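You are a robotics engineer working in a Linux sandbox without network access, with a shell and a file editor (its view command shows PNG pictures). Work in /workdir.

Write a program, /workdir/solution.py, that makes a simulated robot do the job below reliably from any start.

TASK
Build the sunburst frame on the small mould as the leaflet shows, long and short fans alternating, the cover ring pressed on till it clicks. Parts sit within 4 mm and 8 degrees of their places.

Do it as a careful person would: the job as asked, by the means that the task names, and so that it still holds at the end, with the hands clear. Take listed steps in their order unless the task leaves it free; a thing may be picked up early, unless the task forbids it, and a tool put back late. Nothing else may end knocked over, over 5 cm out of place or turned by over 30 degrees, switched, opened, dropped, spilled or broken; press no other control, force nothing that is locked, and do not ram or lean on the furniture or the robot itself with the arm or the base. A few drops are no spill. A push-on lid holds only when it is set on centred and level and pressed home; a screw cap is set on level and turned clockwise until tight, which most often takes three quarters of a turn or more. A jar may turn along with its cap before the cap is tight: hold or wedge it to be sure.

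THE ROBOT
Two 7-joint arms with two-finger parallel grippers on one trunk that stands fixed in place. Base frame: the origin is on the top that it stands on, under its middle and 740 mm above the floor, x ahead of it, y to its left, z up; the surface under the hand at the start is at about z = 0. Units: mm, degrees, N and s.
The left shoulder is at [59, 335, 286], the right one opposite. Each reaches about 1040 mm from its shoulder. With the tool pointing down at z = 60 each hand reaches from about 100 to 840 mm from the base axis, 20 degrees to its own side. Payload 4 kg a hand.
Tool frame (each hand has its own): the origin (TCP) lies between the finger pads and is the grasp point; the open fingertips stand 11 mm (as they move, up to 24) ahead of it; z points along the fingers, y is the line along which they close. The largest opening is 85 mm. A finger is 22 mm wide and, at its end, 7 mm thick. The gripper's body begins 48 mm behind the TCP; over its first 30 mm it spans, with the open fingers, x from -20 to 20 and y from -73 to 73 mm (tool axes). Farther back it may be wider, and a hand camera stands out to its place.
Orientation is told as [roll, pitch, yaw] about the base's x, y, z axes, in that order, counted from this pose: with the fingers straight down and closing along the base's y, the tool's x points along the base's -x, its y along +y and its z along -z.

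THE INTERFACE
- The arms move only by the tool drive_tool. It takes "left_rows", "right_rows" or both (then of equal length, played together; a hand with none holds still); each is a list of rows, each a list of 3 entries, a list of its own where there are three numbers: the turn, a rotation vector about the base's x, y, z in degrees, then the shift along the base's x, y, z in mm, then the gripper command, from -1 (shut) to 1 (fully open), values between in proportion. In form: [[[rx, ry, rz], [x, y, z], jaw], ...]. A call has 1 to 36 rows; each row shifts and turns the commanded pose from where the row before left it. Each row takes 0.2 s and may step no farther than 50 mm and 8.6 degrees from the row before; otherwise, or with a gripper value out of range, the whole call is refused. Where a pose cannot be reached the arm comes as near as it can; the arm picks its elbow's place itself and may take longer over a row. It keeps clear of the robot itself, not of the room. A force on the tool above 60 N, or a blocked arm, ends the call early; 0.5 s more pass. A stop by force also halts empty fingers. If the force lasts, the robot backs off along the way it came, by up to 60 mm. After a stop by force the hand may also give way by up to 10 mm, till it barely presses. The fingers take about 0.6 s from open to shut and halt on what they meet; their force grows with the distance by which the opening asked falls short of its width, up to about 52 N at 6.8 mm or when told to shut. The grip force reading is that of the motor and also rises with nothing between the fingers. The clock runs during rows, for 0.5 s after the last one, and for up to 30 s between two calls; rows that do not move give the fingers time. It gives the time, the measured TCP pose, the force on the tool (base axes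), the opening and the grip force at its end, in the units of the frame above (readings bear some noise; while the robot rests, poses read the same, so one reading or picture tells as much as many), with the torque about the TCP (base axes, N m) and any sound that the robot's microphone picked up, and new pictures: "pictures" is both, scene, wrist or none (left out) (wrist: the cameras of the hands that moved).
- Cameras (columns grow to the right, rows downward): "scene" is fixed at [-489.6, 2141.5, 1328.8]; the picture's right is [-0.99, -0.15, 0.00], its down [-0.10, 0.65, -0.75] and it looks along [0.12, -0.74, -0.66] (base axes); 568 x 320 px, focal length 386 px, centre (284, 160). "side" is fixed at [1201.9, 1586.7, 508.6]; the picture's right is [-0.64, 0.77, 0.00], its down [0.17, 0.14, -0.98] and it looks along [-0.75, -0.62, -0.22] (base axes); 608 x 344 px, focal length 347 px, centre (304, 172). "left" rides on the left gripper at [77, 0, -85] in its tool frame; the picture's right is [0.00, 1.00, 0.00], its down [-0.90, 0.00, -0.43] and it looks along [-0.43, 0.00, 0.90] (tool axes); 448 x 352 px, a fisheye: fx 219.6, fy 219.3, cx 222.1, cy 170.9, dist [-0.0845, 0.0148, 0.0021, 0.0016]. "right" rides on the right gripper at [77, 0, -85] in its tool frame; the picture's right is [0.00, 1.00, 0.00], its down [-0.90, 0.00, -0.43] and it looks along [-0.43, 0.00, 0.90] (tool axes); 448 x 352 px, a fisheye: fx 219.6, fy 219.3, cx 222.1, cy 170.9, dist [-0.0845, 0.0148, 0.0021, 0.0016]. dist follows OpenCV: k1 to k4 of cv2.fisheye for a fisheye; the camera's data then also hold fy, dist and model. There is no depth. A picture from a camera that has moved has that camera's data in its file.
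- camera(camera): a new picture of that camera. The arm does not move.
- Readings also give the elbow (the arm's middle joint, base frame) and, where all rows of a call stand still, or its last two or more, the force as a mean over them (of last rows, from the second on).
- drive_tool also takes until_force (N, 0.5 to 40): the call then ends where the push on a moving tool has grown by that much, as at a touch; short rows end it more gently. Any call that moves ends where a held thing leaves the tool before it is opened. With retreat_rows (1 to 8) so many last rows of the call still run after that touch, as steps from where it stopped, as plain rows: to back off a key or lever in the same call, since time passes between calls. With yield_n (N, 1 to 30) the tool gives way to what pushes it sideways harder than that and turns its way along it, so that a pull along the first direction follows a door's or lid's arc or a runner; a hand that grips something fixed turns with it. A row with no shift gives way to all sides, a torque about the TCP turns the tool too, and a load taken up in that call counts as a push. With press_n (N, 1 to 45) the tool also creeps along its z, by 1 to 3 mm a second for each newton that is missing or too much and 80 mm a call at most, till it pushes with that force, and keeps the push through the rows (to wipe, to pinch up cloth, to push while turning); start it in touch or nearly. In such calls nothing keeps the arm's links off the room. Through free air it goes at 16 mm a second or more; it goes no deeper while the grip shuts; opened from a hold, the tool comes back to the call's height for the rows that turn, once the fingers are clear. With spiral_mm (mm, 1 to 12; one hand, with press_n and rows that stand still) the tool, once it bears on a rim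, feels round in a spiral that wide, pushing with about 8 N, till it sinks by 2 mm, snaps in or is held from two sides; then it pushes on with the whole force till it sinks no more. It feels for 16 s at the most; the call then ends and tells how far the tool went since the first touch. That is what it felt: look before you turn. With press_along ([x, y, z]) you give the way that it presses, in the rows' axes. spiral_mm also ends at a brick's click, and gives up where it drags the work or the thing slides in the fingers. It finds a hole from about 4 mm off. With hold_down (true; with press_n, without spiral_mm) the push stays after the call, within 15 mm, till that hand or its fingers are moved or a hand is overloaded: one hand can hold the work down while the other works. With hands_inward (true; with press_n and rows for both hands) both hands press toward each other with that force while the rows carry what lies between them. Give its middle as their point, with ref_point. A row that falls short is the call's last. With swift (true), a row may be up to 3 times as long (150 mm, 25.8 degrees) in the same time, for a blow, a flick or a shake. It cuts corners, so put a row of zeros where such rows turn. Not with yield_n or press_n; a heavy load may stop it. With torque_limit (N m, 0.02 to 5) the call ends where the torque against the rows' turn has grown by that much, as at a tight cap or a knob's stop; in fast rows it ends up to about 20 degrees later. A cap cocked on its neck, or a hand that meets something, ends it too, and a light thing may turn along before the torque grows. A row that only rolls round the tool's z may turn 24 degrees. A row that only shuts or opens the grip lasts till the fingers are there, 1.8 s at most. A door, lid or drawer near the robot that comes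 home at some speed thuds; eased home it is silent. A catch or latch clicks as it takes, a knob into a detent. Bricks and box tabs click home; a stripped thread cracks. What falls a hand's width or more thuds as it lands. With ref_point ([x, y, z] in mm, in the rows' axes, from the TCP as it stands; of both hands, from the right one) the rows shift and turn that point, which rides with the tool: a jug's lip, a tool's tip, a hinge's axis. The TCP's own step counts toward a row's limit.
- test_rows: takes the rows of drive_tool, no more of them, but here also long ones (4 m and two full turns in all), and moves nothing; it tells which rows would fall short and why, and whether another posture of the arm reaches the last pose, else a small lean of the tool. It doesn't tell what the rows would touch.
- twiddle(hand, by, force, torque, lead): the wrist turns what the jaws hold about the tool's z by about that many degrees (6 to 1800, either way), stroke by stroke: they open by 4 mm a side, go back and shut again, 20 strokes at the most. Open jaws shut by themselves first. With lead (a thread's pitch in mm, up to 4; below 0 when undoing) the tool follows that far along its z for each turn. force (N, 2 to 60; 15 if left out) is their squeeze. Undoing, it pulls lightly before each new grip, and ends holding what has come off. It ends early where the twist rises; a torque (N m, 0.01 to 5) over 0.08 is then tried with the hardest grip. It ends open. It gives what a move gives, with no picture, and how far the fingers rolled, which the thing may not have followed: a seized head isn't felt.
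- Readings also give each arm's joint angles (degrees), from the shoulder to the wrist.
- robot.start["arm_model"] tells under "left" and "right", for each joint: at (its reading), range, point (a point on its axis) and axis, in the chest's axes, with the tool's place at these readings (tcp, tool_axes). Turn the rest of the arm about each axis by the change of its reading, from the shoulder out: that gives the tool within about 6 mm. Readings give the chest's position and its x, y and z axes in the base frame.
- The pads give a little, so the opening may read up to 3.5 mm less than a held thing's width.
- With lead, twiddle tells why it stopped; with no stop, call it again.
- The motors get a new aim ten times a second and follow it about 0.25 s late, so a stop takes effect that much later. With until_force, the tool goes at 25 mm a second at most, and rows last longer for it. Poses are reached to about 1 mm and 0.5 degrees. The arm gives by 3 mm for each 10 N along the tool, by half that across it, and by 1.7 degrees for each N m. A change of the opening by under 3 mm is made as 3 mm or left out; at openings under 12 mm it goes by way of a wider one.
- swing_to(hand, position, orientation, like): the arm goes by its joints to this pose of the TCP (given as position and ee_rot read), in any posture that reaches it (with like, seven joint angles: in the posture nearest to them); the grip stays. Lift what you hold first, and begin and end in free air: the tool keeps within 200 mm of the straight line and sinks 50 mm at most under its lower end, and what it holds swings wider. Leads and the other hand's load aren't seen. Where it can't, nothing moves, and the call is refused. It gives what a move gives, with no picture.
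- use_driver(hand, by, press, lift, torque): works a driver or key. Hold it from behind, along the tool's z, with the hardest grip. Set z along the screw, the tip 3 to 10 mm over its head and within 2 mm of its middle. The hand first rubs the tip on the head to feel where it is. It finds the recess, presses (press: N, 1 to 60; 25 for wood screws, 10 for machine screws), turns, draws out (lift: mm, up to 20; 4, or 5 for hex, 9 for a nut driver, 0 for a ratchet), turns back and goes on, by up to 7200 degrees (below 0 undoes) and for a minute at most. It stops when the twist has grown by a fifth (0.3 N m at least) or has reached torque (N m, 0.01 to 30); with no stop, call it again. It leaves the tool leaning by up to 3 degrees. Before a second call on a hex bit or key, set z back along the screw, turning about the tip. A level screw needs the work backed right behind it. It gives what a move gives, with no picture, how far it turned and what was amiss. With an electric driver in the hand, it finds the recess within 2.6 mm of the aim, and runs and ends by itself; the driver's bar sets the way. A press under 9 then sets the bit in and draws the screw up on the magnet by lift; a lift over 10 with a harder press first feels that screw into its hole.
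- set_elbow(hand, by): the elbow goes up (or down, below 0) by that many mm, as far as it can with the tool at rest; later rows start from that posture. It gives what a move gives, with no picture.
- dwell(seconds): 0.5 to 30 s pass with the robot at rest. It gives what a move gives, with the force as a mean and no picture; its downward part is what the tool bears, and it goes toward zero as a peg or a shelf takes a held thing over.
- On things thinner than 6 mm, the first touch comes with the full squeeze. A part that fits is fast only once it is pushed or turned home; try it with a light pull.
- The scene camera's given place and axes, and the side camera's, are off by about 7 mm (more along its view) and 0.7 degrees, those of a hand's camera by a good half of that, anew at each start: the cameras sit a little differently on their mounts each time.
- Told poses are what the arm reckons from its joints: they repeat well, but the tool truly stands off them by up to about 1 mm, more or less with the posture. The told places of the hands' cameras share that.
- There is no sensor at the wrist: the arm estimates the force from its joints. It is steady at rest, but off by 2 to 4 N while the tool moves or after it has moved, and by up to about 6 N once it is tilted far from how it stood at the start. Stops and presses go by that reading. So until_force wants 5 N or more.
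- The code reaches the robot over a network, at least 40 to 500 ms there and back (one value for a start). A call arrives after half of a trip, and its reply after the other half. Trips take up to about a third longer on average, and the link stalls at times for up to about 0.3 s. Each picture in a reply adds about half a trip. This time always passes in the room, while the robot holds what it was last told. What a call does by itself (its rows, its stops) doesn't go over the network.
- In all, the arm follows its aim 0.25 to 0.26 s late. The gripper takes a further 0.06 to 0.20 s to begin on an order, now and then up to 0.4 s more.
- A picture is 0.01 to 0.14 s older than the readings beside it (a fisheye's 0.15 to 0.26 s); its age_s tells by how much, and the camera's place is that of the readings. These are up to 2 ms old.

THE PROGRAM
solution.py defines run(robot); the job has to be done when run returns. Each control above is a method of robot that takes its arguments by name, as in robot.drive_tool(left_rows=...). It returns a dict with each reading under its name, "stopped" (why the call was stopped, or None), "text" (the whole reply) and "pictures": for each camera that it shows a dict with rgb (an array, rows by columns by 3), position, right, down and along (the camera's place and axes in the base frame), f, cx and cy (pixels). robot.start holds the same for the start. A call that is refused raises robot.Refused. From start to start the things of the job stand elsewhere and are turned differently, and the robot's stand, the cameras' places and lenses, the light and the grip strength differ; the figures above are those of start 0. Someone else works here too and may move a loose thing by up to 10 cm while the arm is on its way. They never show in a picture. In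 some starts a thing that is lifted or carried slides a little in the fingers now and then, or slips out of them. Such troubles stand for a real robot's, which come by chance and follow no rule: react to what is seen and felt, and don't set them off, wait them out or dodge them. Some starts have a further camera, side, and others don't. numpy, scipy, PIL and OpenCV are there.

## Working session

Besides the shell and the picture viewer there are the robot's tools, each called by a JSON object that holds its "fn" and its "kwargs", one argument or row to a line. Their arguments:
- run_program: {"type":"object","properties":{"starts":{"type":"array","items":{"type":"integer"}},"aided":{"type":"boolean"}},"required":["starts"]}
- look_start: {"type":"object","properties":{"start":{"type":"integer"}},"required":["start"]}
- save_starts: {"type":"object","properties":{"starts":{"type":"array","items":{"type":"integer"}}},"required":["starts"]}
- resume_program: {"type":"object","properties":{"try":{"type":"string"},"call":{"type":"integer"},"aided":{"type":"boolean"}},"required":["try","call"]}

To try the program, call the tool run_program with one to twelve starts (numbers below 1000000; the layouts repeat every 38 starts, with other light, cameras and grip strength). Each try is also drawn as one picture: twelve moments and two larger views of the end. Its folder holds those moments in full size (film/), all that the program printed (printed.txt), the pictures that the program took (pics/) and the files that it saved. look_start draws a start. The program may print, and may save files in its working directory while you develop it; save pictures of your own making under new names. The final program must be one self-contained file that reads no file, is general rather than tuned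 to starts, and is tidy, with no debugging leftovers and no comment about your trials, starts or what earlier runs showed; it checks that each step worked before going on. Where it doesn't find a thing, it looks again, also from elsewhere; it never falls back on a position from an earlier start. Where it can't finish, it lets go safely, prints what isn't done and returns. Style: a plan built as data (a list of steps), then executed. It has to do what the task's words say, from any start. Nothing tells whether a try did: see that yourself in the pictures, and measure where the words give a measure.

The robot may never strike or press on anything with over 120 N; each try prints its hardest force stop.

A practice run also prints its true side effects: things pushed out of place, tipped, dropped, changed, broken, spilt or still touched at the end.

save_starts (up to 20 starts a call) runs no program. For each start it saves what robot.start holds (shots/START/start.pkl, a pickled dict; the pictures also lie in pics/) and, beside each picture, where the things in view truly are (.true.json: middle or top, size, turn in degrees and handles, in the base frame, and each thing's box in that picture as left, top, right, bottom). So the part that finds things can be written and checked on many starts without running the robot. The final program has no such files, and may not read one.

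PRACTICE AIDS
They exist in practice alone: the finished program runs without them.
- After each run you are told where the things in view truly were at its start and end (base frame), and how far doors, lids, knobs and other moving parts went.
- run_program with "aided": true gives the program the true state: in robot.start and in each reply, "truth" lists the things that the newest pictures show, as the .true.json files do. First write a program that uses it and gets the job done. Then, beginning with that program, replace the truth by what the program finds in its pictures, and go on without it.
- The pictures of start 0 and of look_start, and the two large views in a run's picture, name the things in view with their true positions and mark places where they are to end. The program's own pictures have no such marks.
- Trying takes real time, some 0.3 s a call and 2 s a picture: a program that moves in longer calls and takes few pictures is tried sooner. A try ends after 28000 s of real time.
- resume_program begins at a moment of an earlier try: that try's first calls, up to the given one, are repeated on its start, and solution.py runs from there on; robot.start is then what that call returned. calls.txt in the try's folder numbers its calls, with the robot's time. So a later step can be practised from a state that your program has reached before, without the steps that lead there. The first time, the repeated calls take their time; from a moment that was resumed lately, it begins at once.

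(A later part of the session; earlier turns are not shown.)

```bash
cd /workdir && cat src/e_builder.py
```

```text
# ---------------------------------------------------------------- the parts and how to hold them

ALLOWED_SHIFT, ALLOWED_TURN = 4.0, 8.0
SLOT = 22.5                     # from one slot of the ring to the next
CLEARANCE = 162.0               # from the mould's axis to just beyond the tips of the long fans
ANY_HEIGHT = range(1, 92, 7)    # how a part may lie after a mishap
ANY_TILT = (10, 20, 30)


@dataclass(eq=False)
class Kind:
    name: str
    outline: Outline
    rests: tuple                # the heights at which it lies as laid out
    seat: tuple = ()            # its place: distance from the mould's axis, and height
    grips: tuple = ()           # tool poses in the part's frame
    openings: tuple = ()        # to come around it, when shut on it, and to let it go
    distance: float = 115.0     # from how far it is looked at
    early: float = 3.5          # how far above its seat it may touch down, since it sags or slides in the fingers
    in_hand: Outline = None     # its outlines in the fingers and under the cover ring, where those differ
    covered: Outline = None

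    @property
    def is_fan(self):
        return self.outline.period == 360


def wall_grips(radius, height):
    return tuple(hand(radius * heading(a) + height * Z, a + side)
                 for a in np.arange(16) * SLOT for side in (-90, 90))


def fan_kind(name, balance, *shape):
    grips = tuple(hand((x, 0, 11 * abs(np.sin(np.radians(lean))) - 8), 0, lean) @ pose(-fingertip(12) * Z)
                  for x in (balance, balance - 5.5, balance - 11) for lean in (0, -8, 8, -16, 16, -24, 24))
    return Kind(name, fan_outline(*shape), (22, 9), (45.3, 68), grips, (24, 11.9, 19), early=8.0,
                in_hand=fan_outline(*shape, held=True), covered=fan_outline(*shape, hidden=26))


MOULD = Kind("mould", mould_outline(), (57,))
HOOP = Kind("hoop", hoop_outline(), (9,), (0, 54), wall_grips(110.5, 25.5), (40, 12.5, 24), 190, 6.5)
RING = Kind("slotted ring", ring_outline(), (9,), (0, 57), wall_grips(48.5, 30.5), (48, 28.3, 40), 135)
COVER = Kind("cover ring", cover_outline(), (9,), (0, 70.5), wall_grips(47.5, 29), (54, 36.7, 48), 135)
LONG = fan_kind("long fan", 42.5, 111.2, 17, CREAM, STRAW)
SHORT = fan_kind("short fan", 37.5, 91, 14.8, RED, RED)
KINDS = (MOULD, HOOP, RING, COVER, LONG, SHORT)

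# Points of the table over which the hands search, and how the hand stands to a point (ahead, aside)
# for the three views of a search. Then the views that calibrate a camera (turn, distance, ahead, aside).
STATIONS = [(x, y, 0) for x in (560, 380, 700) for y in (0, 280, -280, 540, -540)]
TRIANGLE = [(-25, -50), (-25, 50), (50, 0)]
CALIBRATION = [(-135, 55, 50, 0), (-70, 170, 20, 50), (0, 55, 40, 30),
               (0, 110, 0, -50), (70, 190, 50, -30), (135, 55, 50, 0)]


def middle(kind, frame):
    return carry(frame, kind.outline.middle)


def levelled(outline, frame):
    return level(carry(frame, outline.middle), yaw_of(frame)) @ pose(-outline.middle)


def is_askew(kind, frame):
    """Whether this is a fan that does not lie level on the rack."""
    return kind.is_fan and (abs(middle(kind, frame)[2] - kind.rests[0]) > 4 or tilt_of(frame) > 4)


def as_gripped(kind, frame):
    """A fan's round stem is gripped from above, however it is rolled."""
    pitch = -np.degrees(np.arcsin(frame[2, 0]))
    return level(frame[:3, 3], yaw_of(frame)) @ pose(turn=pitch * Y) if kind.is_fan else frame


def same(kind, a, b, within):
    """Whether two poses can be those of one part."""
    turned = kind.is_fan and abs(wrap(yaw_of(a) - yaw_of(b))) > 20
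    return norm((middle(kind, a) - middle(kind, b))[:2]) < within and not turned


def measure(outline, frame, views, slack):
    """Fits a part's pose. A part that turns out nearly level is taken to be level."""
    slack = np.array(slack) * [1, 1, 1, 1, 1, outline.period > 0]
    found = fit(outline, frame, views, slack, (5, 3, 2, 1.5))
    if 0.01 < tilt_of(found) < 4:
        found = fit(outline, levelled(outline, found), views, slack * [1, 1, 1, 0, 0, 1], (2, 1.5))
    return found


@dataclass(eq=False)
class Sighting:
    frame: np.ndarray
    worth: float


def best_fit(outline, starts, view, slack):
    """Fits a part from several starting poses; the first one counts unless another is clearly better."""
    fits = [Sighting(frame, support(outline, frame, view))
            for frame in (measure(outline, start, [view], slack) for start in starts)]
    return max(fits, key=lambda found: found.worth + 0.05 * (found is fits[0]))


@dataclass(eq=False)
class Attempt:
    """One go at taking a part."""
    kind: Kind
    frame: np.ndarray
    arm: Arm
    grip: np.ndarray
    rack: int = None    # a fan that lies askew is first laid on this free place, and then taken from there

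    @property
    def tool(self):
        """The hand's pose on the part, with the fingertips clear of what it lies on."""
        tool = as_gripped(self.kind, self.frame) @ self.grip
        lowest = carry(tool, [(x, 0, fingertip(12)) for x in (-11, 11)])[:, 2].min()
        return shifted(tool, max(2 * is_askew(self.kind, self.frame), 2 - lowest) * Z)


# ---------------------------------------------------------------- the work

class Builder:
    def __init__(self, robot):
        self.arms = {side: Arm(robot, side) for side in ("left", "right")}
        self.arm = self.arms["left"]
        self.sightings = {kind: [] for kind in KINDS}
        self.laid_out = {}      # where the first part of each kind was found
        self.vacant = {kind: [] for kind in KINDS}      # the free places on the rack
        self.centre = None      # the mould's pose, later the slotted ring's, with slot 0 along its x
        self.course = None      # the way that slot 0 is meant to point
        self.placed = set()     # (kind, slot) of the parts seen in their places
        self.attempts = []      # at the part that is being placed
        self.doubted = set()    # the slots for which a fan was taken anew because of how it looked in the fingers
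        self.pressed = False

    def use(self, arm):
        for other in self.arms.values():
            if other is not arm:
                other.park()
        self.arm = arm
        return arm

    def seat(self, kind, slot=0, frame=None):
        """Where a part belongs. A round one keeps the turn that it has in `frame`, as far as it can."""
        yaw = yaw_of(self.centre) + slot * SLOT if kind.is_fan or frame is None else yaw_of(frame)
        if kind is RING:
            yaw += wrap(yaw_of(self.centre) - yaw, SLOT)
        return at_height(level(self.centre[:3, 3] + kind.seat[0] * heading(yaw), yaw), kind.seat[1])

    def tried(self, kind, frame):
        """The earlier attempts at a part that lies so."""
        return [old for old in self.attempts if old.kind is kind and same(kind, old.frame, frame, 8)]

    # ------------------------------------------------------------ finding

    def is_loose(self, kind, frame, view):
        """False for a pose inside the mould, and for one that is only a seated fan seen in this view."""
        if self.centre is None:
            return True
        eye, at = view.camera[:3, 3], middle(kind, frame)
        if at[2] < 45 and norm((at - self.centre[:3, 3])[:2]) < 110:
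            return False
        seats = [self.seat(kind, slot) for placed, slot in self.placed if placed is kind]
        return not any(same(kind, shifted(frame, (eye - at) * (seat[2, 3] - at[2]) / (eye[2] - at[2])), seat, 10)
                       for seat in seats)

    def detect(self, kind, views, around, half, heights, tilts=()):
        """The loose parts of a kind around a point. Of several views, two have to show a part."""
        lean = 6 if tilts else 0
        frames = [measure(kind.outline, frame, views, (5, 5, 5, lean, lean, 3))
                  for frame in spot(kind.outline, views, around, half, heights, tilts, 20 if kind.is_fan else 3)]
        return [Sighting(frame, sorted(support(kind.outline, frame, view) for view in views)[-2:][0])
                for frame in frames if self.is_loose(kind, frame, views[0])]

    def remember(self, kind, sightings):
        """Keeps the surest sighting of each part."""
        kept = []
        for sighting in sorted(sightings + self.sightings[kind], key=lambda s: -s.worth):
            if not any(same(kind, sighting.frame, other.frame, 15) for other in kept):
                kept.append(sighting)
        self.sightings[kind] = kept

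    def views_of(self, point, height):
        """Three views of the table around a point."""
        point = np.multiply(point, (1, 1, 0))
        arm = self.use(min(self.arms.values(), key=lambda one: norm(point - one.shoulder) - 150 * (one is self.arm)))
        arm.jaws = 85
        return [arm.look_at(hand(point, 180), height, ahead, aside) for ahead, aside in TRIANGLE]

    def survey(self, sought, station):
        """Looks at the table from high above."""
        views = self.views_of(station, HIGH)
        for kind in KINDS:
            if kind.is_fan or (kind, 0) not in self.placed:
                heights = ANY_HEIGHT if kind is sought and kind in self.laid_out else kind.rests
                self.remember(kind, [Sighting(s.frame, 0.6 * s.worth)
                                     for s in self.detect(kind, views, station, 380, heights)
                                     if s.worth > (0.4 if kind is SHORT else 0.6)])

    def note_strays(self, kind, views, point):
        """Looks for parts that lie anyhow. One that lies where none was known is the next to be taken."""
        found = [s for s in self.detect(kind, views, point, 130, ANY_HEIGHT, ANY_TILT) if s.worth > 0.55]
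        for sighting in found:
            sighting.worth += not any(same(kind, sighting.frame, old.frame, 6) for old in self.sightings[kind])
        self.remember(kind, found)

    def comb(self, kind, slot, point):
        """Looks closely for a part that has gone astray near a point. It may have fallen into its place."""
        views = self.views_of(point, kind.distance + 85)
        if not self.accept(kind, slot, views):
            self.note_strays(kind, views, point)

    def rank(self, kind, slot, sighting):
        """A fan that blocks the slot comes first, then parts that lie on top. A fan on the table waits
        till a place on the rack is free."""
        frame, z = sighting.frame, sighting.frame[2, 3]
        blocks = kind.is_fan and same(kind, frame, self.seat(kind, slot), 15)
        waits = kind.is_fan and z < 10 and not self.vacant[kind]
        return sighting.worth + 3 * blocks + max(0, z - 26) / 100 - 0.6 * (waits + len(self.tried(kind, frame)))

    def candidates(self, kind, slot=0):
        """Gives one sighting after another, and searches the table when they run out."""
        nearest_first = sorted(STATIONS, key=lambda point: norm((point - self.arm.tool[:3, 3])[:2]))
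        for station in [None] + (nearest_first if kind in self.laid_out else STATIONS):
            if station:
                self.survey(kind, station)
            for _ in range(12):
                if self.sightings[kind]:
                    best = max(self.sightings[kind], key=lambda sighting: self.rank(kind, slot, sighting))
                    self.sightings[kind].remove(best)
                    yield best.frame
        raise Unfinished(f"no {kind.name} was found")

    def size_up(self, attempt):
        """Looks at a part from above; at a fan that lies askew also from both sides. Gives the views too."""
        kind, guess, arm = attempt.kind, attempt.frame, self.use(attempt.arm)
        aimed = shifted(attempt.tool, middle(kind, guess) - attempt.tool[:3, 3])
        views = [arm.look_at(aimed, kind.distance, 50)]
        seen = self.detect(kind, views, middle(kind, guess), 130, kind.rests)
        starts = [guess] + [s.frame for s in seen if same(kind, s.frame, guess, 15)]
        part = best_fit(kind.outline, starts, views[0], (5, 5, 3, 2, 2, 3))
        self.remember(kind, [s for s in seen if s.worth > 0.7])
        if part.worth > 0.45 and is_askew(kind, part.frame):
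            views += [arm.look_at(aimed, kind.distance, 50, aside) for aside in (-60, 60)]
            seen = self.detect(kind, views, middle(kind, part.frame), 40, ANY_HEIGHT, ANY_TILT)
            part = max((s for s in seen if same(kind, s.frame, part.frame, 20)), key=lambda s: s.worth, default=part)
        return part, views

    def find(self, kind, slot):
        """Finds a loose part, and leaves the open fingers just above it."""
        for guess in self.candidates(kind, slot):
            attempt = self.choose(kind, guess, slot)
            if attempt is None:
                continue
            arm = attempt.arm
            arm.jaws = kind.openings[0]
            part, views = self.size_up(attempt)
            attempt = self.choose(kind, part.frame, slot)
            if part.worth < 0.55 or attempt is None:
                continue
            self.sightings[kind] = [s for s in self.sightings[kind] if not same(kind, s.frame, part.frame, 15)]
            if attempt.arm is not arm:
                self.remember(kind, [part])
                continue
            cramped = is_askew(kind, part.frame) or len(self.tried(kind, part.frame)) % 2
            arm.jaws = kind.openings[2 if cramped else 0]
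            self.attempts.append(attempt)
            arm.travel(shifted(attempt.tool, 35 * Z), 0)
            views.append(arm.look())
            attempt.frame = measure(kind.outline, part.frame, views, (3, 3, 3, 3, 3, 3))
            supports = [support(kind.outline, attempt.frame, view) for view in views]
            if min(supports[-1], max(supports[:-1])) > 0.5:
                self.laid_out.setdefault(kind, attempt.frame)
                return attempt
            self.comb(kind, slot, middle(kind, attempt.frame))
            raise Setback(f"the {kind.name} was not where it had been seen")

    def choose(self, kind, frame, slot):
        """The arm and the grip that best serve both to take the part and to set it down."""
        targets, costs = {None: self.seat(kind, slot, frame)}, {}
        if is_askew(kind, frame):
            targets.update(enumerate(self.vacant[kind]))
        for arm, grip, rack in product(self.arms.values(), kind.grips, targets):
            attempt = Attempt(kind, frame, arm, grip, rack)
            take, put = attempt.tool, targets[rack] @ grip
            if not all(arm.reaches(tool) for tool in (take, shifted(take, 35 * Z), put, shifted(put, 30 * Z))):
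                continue
            cost = (tilt_of(take) + tilt_of(put)) / 8 + (arm is not self.arm) + 10 * (rack is None)
            for old in self.tried(kind, frame):
                nearby = norm(carry(grip, 23 * Z) - carry(old.grip, 23 * Z)) < (4 if kind.is_fan else 45)
                cost += 2 * nearby + 0.4 * (old.arm is arm)
            if kind.is_fan:
                cost += norm(carry(grip, 23 * Z) - carry(kind.grips[0], 23 * Z)) / 20
                cost += sum(abs(norm(tool[:3, 3] - arm.shoulder) - 520) for tool in (take, put)) / 1000
< truncated lines 295-308 >
... best_fit(outline, starts, view, (3, 3, 0, 0, 0, 2))
        if found.worth > 0.6:
            self.centre = found.frame

    # ------------------------------------------------------------ handling

    def holds(self, kind):
        return self.arm.jaws == 0 and abs(self.arm.opening - kind.openings[1]) < 4

    def reach_around(self, attempt):
        """Lowers the open fingers around the part. Where a fan lies close to something, they feel along
        its stem for room; failing that, they push it aside for the next try, by turns to either side."""
        arm, kind = self.arm, attempt.kind
        along, across, _, origin = as_gripped(kind, attempt.frame)[:3].T
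        for shift in (0,) if attempt.rack is None else (0, -9, -18, -26):
            goal = shifted(attempt.tool, shift * along)
            arm.move(*([shifted(arm.aim, 20 * Z)] if shift else []), shifted(goal, 33 * Z))
            arm.feel(goal, 4, 8)
            if arm.is_at(goal):
                return
        if is_askew(kind, attempt.frame) and arm.tool[2, 3] < 45:
            away = across * np.sign(across @ (origin - self.centre[:3, 3]))
            arm.feel(shifted(arm.tool, (22 if len(self.tried(kind, attempt.frame)) % 2 else -22) * away), 4, 10)
        raise Setback(f"the fingers did not get around the {kind.name}")

    def take(self, attempt):
        """Grips the part, and lifts it clear and level. Returns its pose in the tool's frame."""
        arm, kind, frame = self.arm, attempt.kind, as_gripped(attempt.kind, attempt.frame)
        self.reach_around(attempt)
        arm.grip(0)
        if not self.holds(kind):
            raise Setback(f"the fingers missed the {kind.name}")
        racked = kind.is_fan and not is_askew(kind, frame)
        held = inv(arm.tool) @ (at_height(frame, kind.rests[0]) if racked else frame)
        if kind.is_fan:
            held[1, 3] = 0      # the fingers have drawn the stem to their middle
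        arm.move(shifted(arm.aim, 12 * Z), step=6)
        offsets = carry(frame, kind.outline.point) - self.centre[:3, 3]
        overhung = CLEARANCE - norm(offsets[:, :2], axis=1).min()
        if overhung > 0 and middle(kind, frame)[2] < 45:
            arm.move(shifted(arm.aim, overhung * heading(bearing(offsets.mean(0)))), step=10)
        if tilt_of(frame) > 1:
            arm.move(at_height(levelled(kind.outline, arm.aim @ held) @ inv(held), LOW + 10), step=15)
        return held

    def in_hand(self, kind, slot, held, view):
        """Looks how the part lies in the fingers, where it may have slid. A round part is measured anew.
        The fingers hide too much of a fan for that: one that has clearly moved has to be taken again."""
        expected = view.tool @ held
        if not kind.is_fan:
            part = best_fit(kind.outline, [expected, shifted(expected, -6 * Z)], view, (2, 2, 2, 1, 1, 2))
            return inv(view.tool) @ part.frame if part.worth > 0.55 else held
        part = best_fit(kind.in_hand, [expected], view, (3, 0.1, 0.5, 0, 1, 0.1))
        if part.worth < 0.55 and not shows_winding(expected, view) and slot not in self.doubted:
            self.doubted.add(slot)
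            raise Setback(f"the {kind.name} has slid in the fingers")
        return held

    def put(self, kind, slot, held):
        """Carries the part to its place, sets it down and lets it go. Round parts go down till they touch.
        The loose slotted ring follows a fan that is laid in it: so a fan stops just short of pressing on it,
        and is aimed so that it leads the ring back to its course."""
        arm = self.arm
        goal = self.seat(kind, slot, arm.tool @ held) @ inv(held)
        arm.travel(shifted(goal, 30 * Z), step=30)
        for _ in range(2):
            view = arm.look()
            if kind.is_fan:
                self.track(view)
            held = self.in_hand(kind, slot, held, view)
            lead = np.clip(wrap(self.course - yaw_of(self.centre)), -1, 1)
            goal = self.seat(kind, slot + lead / SLOT, arm.tool @ held) @ inv(held)
            if not arm.move(shifted(goal, 28 * Z)) or not self.holds(kind):
                break
            arm.feel(shifted(goal, (0.8 if kind.is_fan else -4) * Z), 2.5, 6)
            if apart(arm.tool, goal) < 3 and arm.tool[2, 3] < goal[2, 3] + kind.early:
                return self.let_go(kind)
            arm.move(shifted(goal, 30 * Z), step=15)
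        raise Setback(f"the {kind.name} did not go into its place")

    def let_go(self, kind):
        self.arm.grip(kind.openings[2])
        self.arm.move(shifted(self.arm.aim, 20 * Z), step=10)

    def lay_down(self, kind, tool, hang=0.0):
        """Sets the held part down, by touch, with the hand at about this pose. It may `hang` lower."""
        try:
            self.arm.travel(shifted(tool, (30 + hang) * Z), LOW + hang, step=30)
            self.arm.feel(shifted(tool, -4 * Z), 3.5, 6)
        finally:
            self.let_go(kind)

    def lay_on_rack(self, kind, rack, held):
        place = self.vacant[kind].pop(rack)
        self.lay_down(kind, place @ inv(held))
        self.remember(kind, [Sighting(place, 3.0)])

    def recover(self, attempt, slot):
        """After a mishap: puts back what is still held, and looks for the part and at the work."""
        kind, still_held = attempt.kind, self.holds(attempt.kind)
        with suppress(Setback):
            if still_held:
                self.lay_down(kind, attempt.tool, 80 if kind.is_fan else 20)
            else:
                self.let_go(kind)
        self.comb(kind, slot, middle(kind, self.arm.tool @ inv(attempt.grip)))
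        if still_held:
            self.audit()

    # ------------------------------------------------------------ checking

    def sits(self, kind, slot, views):
        """Whether the views show a part of this kind in its place. While that can still be mended,
        the part has to be well inside what is allowed."""
        seat, finished = self.seat(kind, slot), (COVER, 0) in self.placed
        outline = kind.covered if finished and kind.is_fan else kind.outline
        slack = ((1 if finished else 3, 1, 1.5, 1, 1, 1.5) if kind.is_fan else (3, 3, 2, 2, 2, 3))
        found = measure(outline, seat, views, slack)
        off = middle(kind, found) - middle(kind, seat)
        seen = max(support(outline, found, view) for view in views)
        share = 1.0 if finished else 0.75
        return (seen > (0.7 if kind is COVER else 0.5) and norm(off[:2]) < share * ALLOWED_SHIFT and off[2] < 3.5
                and norm(turn_of(inv(seat) @ found)) < share * ALLOWED_TURN)

    def accept(self, kind, slot, views):
        """Counts a part as placed if the views show it so."""
        if self.sits(kind, slot, views):
            self.placed.add((kind, slot))
            self.attempts.clear()
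            if kind is RING:
                self.centre = self.seat(RING)
                self.track(views[-1])
        return (kind, slot) in self.placed

    def check(self, kind, slot):
        """Looks at a part that has been set down; if in doubt, also from other sides."""
        arm, views = self.arm, []
        arm.move(shifted(arm.aim, 25 * Z))
        arm.jaws = 60
        for yaw in facing(arm.aim) + np.array([0, 50, -50]):
            views.append(arm.look_at(hand(self.centre[:3, 3], yaw), kind.distance - 10, 85 if kind.is_fan else 50))
            self.track(views[-1])
            if self.accept(kind, slot, views):
                return True
        return False

    def inspect(self):
        """Looks at the work from four sides."""
        arm, views = self.arm, []
        arm.jaws = 85
        for yaw in arm.outward(self.centre) + np.array([45, 135, 225, 315]):
            views.append(arm.look_at(hand(self.centre[:3, 3], yaw), 125, 85))
            self.track(views[-1])
        return views

    # ------------------------------------------------------------ the steps; each does nothing once it is done

    def calibrate(self, side):
        """Finds the mould, and from views of it how this hand's camera sits on its mount."""
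        arm = self.arms[side]
        guesses = self.candidates(MOULD) if self.centre is None else iter([self.centre] * 2)
        while not arm.calibrated:
            self.use(arm).park()
            guess = next(guesses, None)
            if guess is None:
                raise Unfinished("the mould could not be measured")
            self.use(arm)
            views = [arm.look_at(hand(guess[:3, 3], arm.outward(guess) + 180 + turn), distance, ahead, aside)
                     for turn, distance, ahead, aside in CALIBRATION]
            mount, frame = calibrate(MOULD.outline, at_height(guess, MOULD.rests[0]), views)
            if np.median([support(MOULD.outline, frame, view) for view in views]) > 0.5:
                arm.mount, arm.calibrated, self.centre = mount, True, frame
                self.placed.add((MOULD, 0))

    def number_slots(self):
        """Lets slot 0 point the way in which most of the long fans are laid out."""
        if self.course is not None:
            return
        known = [sighting.frame for sighting in self.sightings[LONG]] or [next(self.candidates(LONG))]
        point = np.median([middle(LONG, frame) for frame in known], 0)
        seen = [s for s in self.detect(LONG, self.views_of(point, 200), point, 130, LONG.rests) if s.worth > 0.7]
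        self.remember(LONG, seen)
        yaws = np.array([yaw_of(s.frame) for s in seen] or [yaw_of(frame) for frame in known])
        self.course = min(yaws, key=lambda yaw: abs(wrap(yaws - yaw)).sum())
        self.centre = level(self.centre[:3, 3], self.course)

    def install(self, kind, slot=0):
        """Brings one part to its place."""
        while (kind, slot) not in self.placed:
            attempt = self.find(kind, slot)
            try:
                held = self.take(attempt)
                if attempt.rack is not None:
                    self.lay_on_rack(kind, attempt.rack, held)
                    continue
                self.put(kind, slot, held)
            except Setback:
                self.recover(attempt, slot)
                raise
            if kind.is_fan and not is_askew(kind, attempt.frame):
                self.vacant[kind].append(attempt.frame)
            if not self.check(kind, slot):
                self.comb(kind, slot, middle(kind, self.seat(kind, slot)))
                raise Setback(f"the {kind.name} does not sit in its place")

    def uncover(self):
        """If the cover ring has come to lie loose on the fans, puts it back on the mat."""
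        if COVER in self.laid_out and any(s.frame[2, 3] > 25 for s in self.sightings[COVER]):
            attempt = self.find(COVER, 0)
            home = level(self.laid_out[COVER][:3, 3], yaw_of(attempt.frame))
            try:
                self.take(attempt)
            finally:
                self.lay_down(COVER, home @ attempt.grip)
                self.sightings[COVER] = [Sighting(home, 1.0)]

    def audit(self):
        """Before the cover goes on: fans that have shifted are marked to be set again."""
        if (COVER, 0) in self.placed:
            return
        views = self.inspect()
        wrong = {(kind, slot) for kind, slot in self.placed if kind.is_fan and not self.sits(kind, slot, views)}
        self.placed -= wrong
        for kind in {kind for kind, _ in wrong}:
            self.note_strays(kind, views, self.centre[:3, 3])
        if wrong:
            raise Setback("fans have shifted")

    def press(self):
        """Presses the cover ring down with both open fingers, harder and harder, until it clicks."""
        arm = self.arm
        if self.pressed:
            return
        arm.jaws = 85
        top = hand(self.seat(COVER)[:3, 3] + (19 + fingertip(85)) * Z, facing(arm.aim))
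        arm.travel(shifted(top, 12 * Z))
        arm.sounds.clear()
        arm.feel(shifted(top, -10 * Z), 2, 6)
        if arm.tool[2, 3] < top[2, 3] - 8:
            self.placed.remove((COVER, 0))
            arm.move(shifted(top, 40 * Z))
            raise Setback("the cover ring is not there")
        pushes = [([arm.row()] * 10, {"press_n": force}) for force in (15, 25, 35, 45)]
        for rows, options in pushes + [([arm.row(shift=-Z)] * 18, {})]:
            arm.play(rows, **options)
            self.pressed = any(word in sound for sound in arm.sounds for word in ("snap", "click"))
            if self.pressed:
                break
        arm.aim = arm.tool
        arm.play(arm.rows([shifted(top, 40 * Z)], 10))
        arm.aim = arm.tool
        if not self.pressed:
            arm.travel(shifted(top, 60 * Z) @ pose(turn=90 * Z))
            raise Setback("the cover ring did not click")

    def confirm(self):
        """Measures all that shows of the finished frame against the mould."""
        views = self.inspect()
        self.centre = measure(MOULD.outline, self.centre, views, (3, 3, 0, 0, 0, 0))
        wrong = [kind.name + (f" in slot {slot}" if kind.is_fan else "") for kind, slot in self.placed
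                 if kind not in (MOULD, RING) and not self.sits(kind, slot, views)]
        if wrong:
            raise Unfinished("out of place: " + ", ".join(sorted(wrong)))


# ---------------------------------------------------------------- the plan

RETRIES = 6
PLAN = [
    ("measure the mould with the left hand", Builder.calibrate, "left"),
    ("measure the mould with the right hand", Builder.calibrate, "right"),
    ("number the slots", Builder.number_slots),
    ("lay the hoop on the mould", Builder.install, HOOP),
    ("set the slotted ring over the boss", Builder.install, RING),
    *[(f"lay a long fan in slot {slot}", Builder.install, LONG, slot) for slot in range(0, 16, 2)],
    *[(f"lay a short fan in slot {slot}", Builder.install, SHORT, slot) for slot in range(1, 16, 2)],
    ("keep the fans uncovered", Builder.uncover),
    ("check the fans", Builder.audit),
    ("set the cover ring on", Builder.install, COVER),
    ("press the cover ring till it clicks", Builder.press),
    ("check the frame", Builder.confirm),
]


def run(robot):
    """Works through the plan. After a setback it takes up the first step that is not done."""
    builder, setbacks, number = Builder(robot), Counter(), 0
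    try:
        while number < len(PLAN):
            _, action, *arguments = PLAN[number]
            try:
                action(builder, *arguments)
                number += 1
            except Setback as setback:
                setbacks[number] += 1
                if setbacks[number] > RETRIES:
                    raise Unfinished(setback) from setback
                number = 0
        print("The sunburst frame is built.")
    except Unfinished as reason:
        print(f"Stopped: {reason}. Not done:", "; ".join(step[0] for step in PLAN[number:]))
    for arm in builder.arms.values():
        with suppress(Setback):
            arm.park()
```

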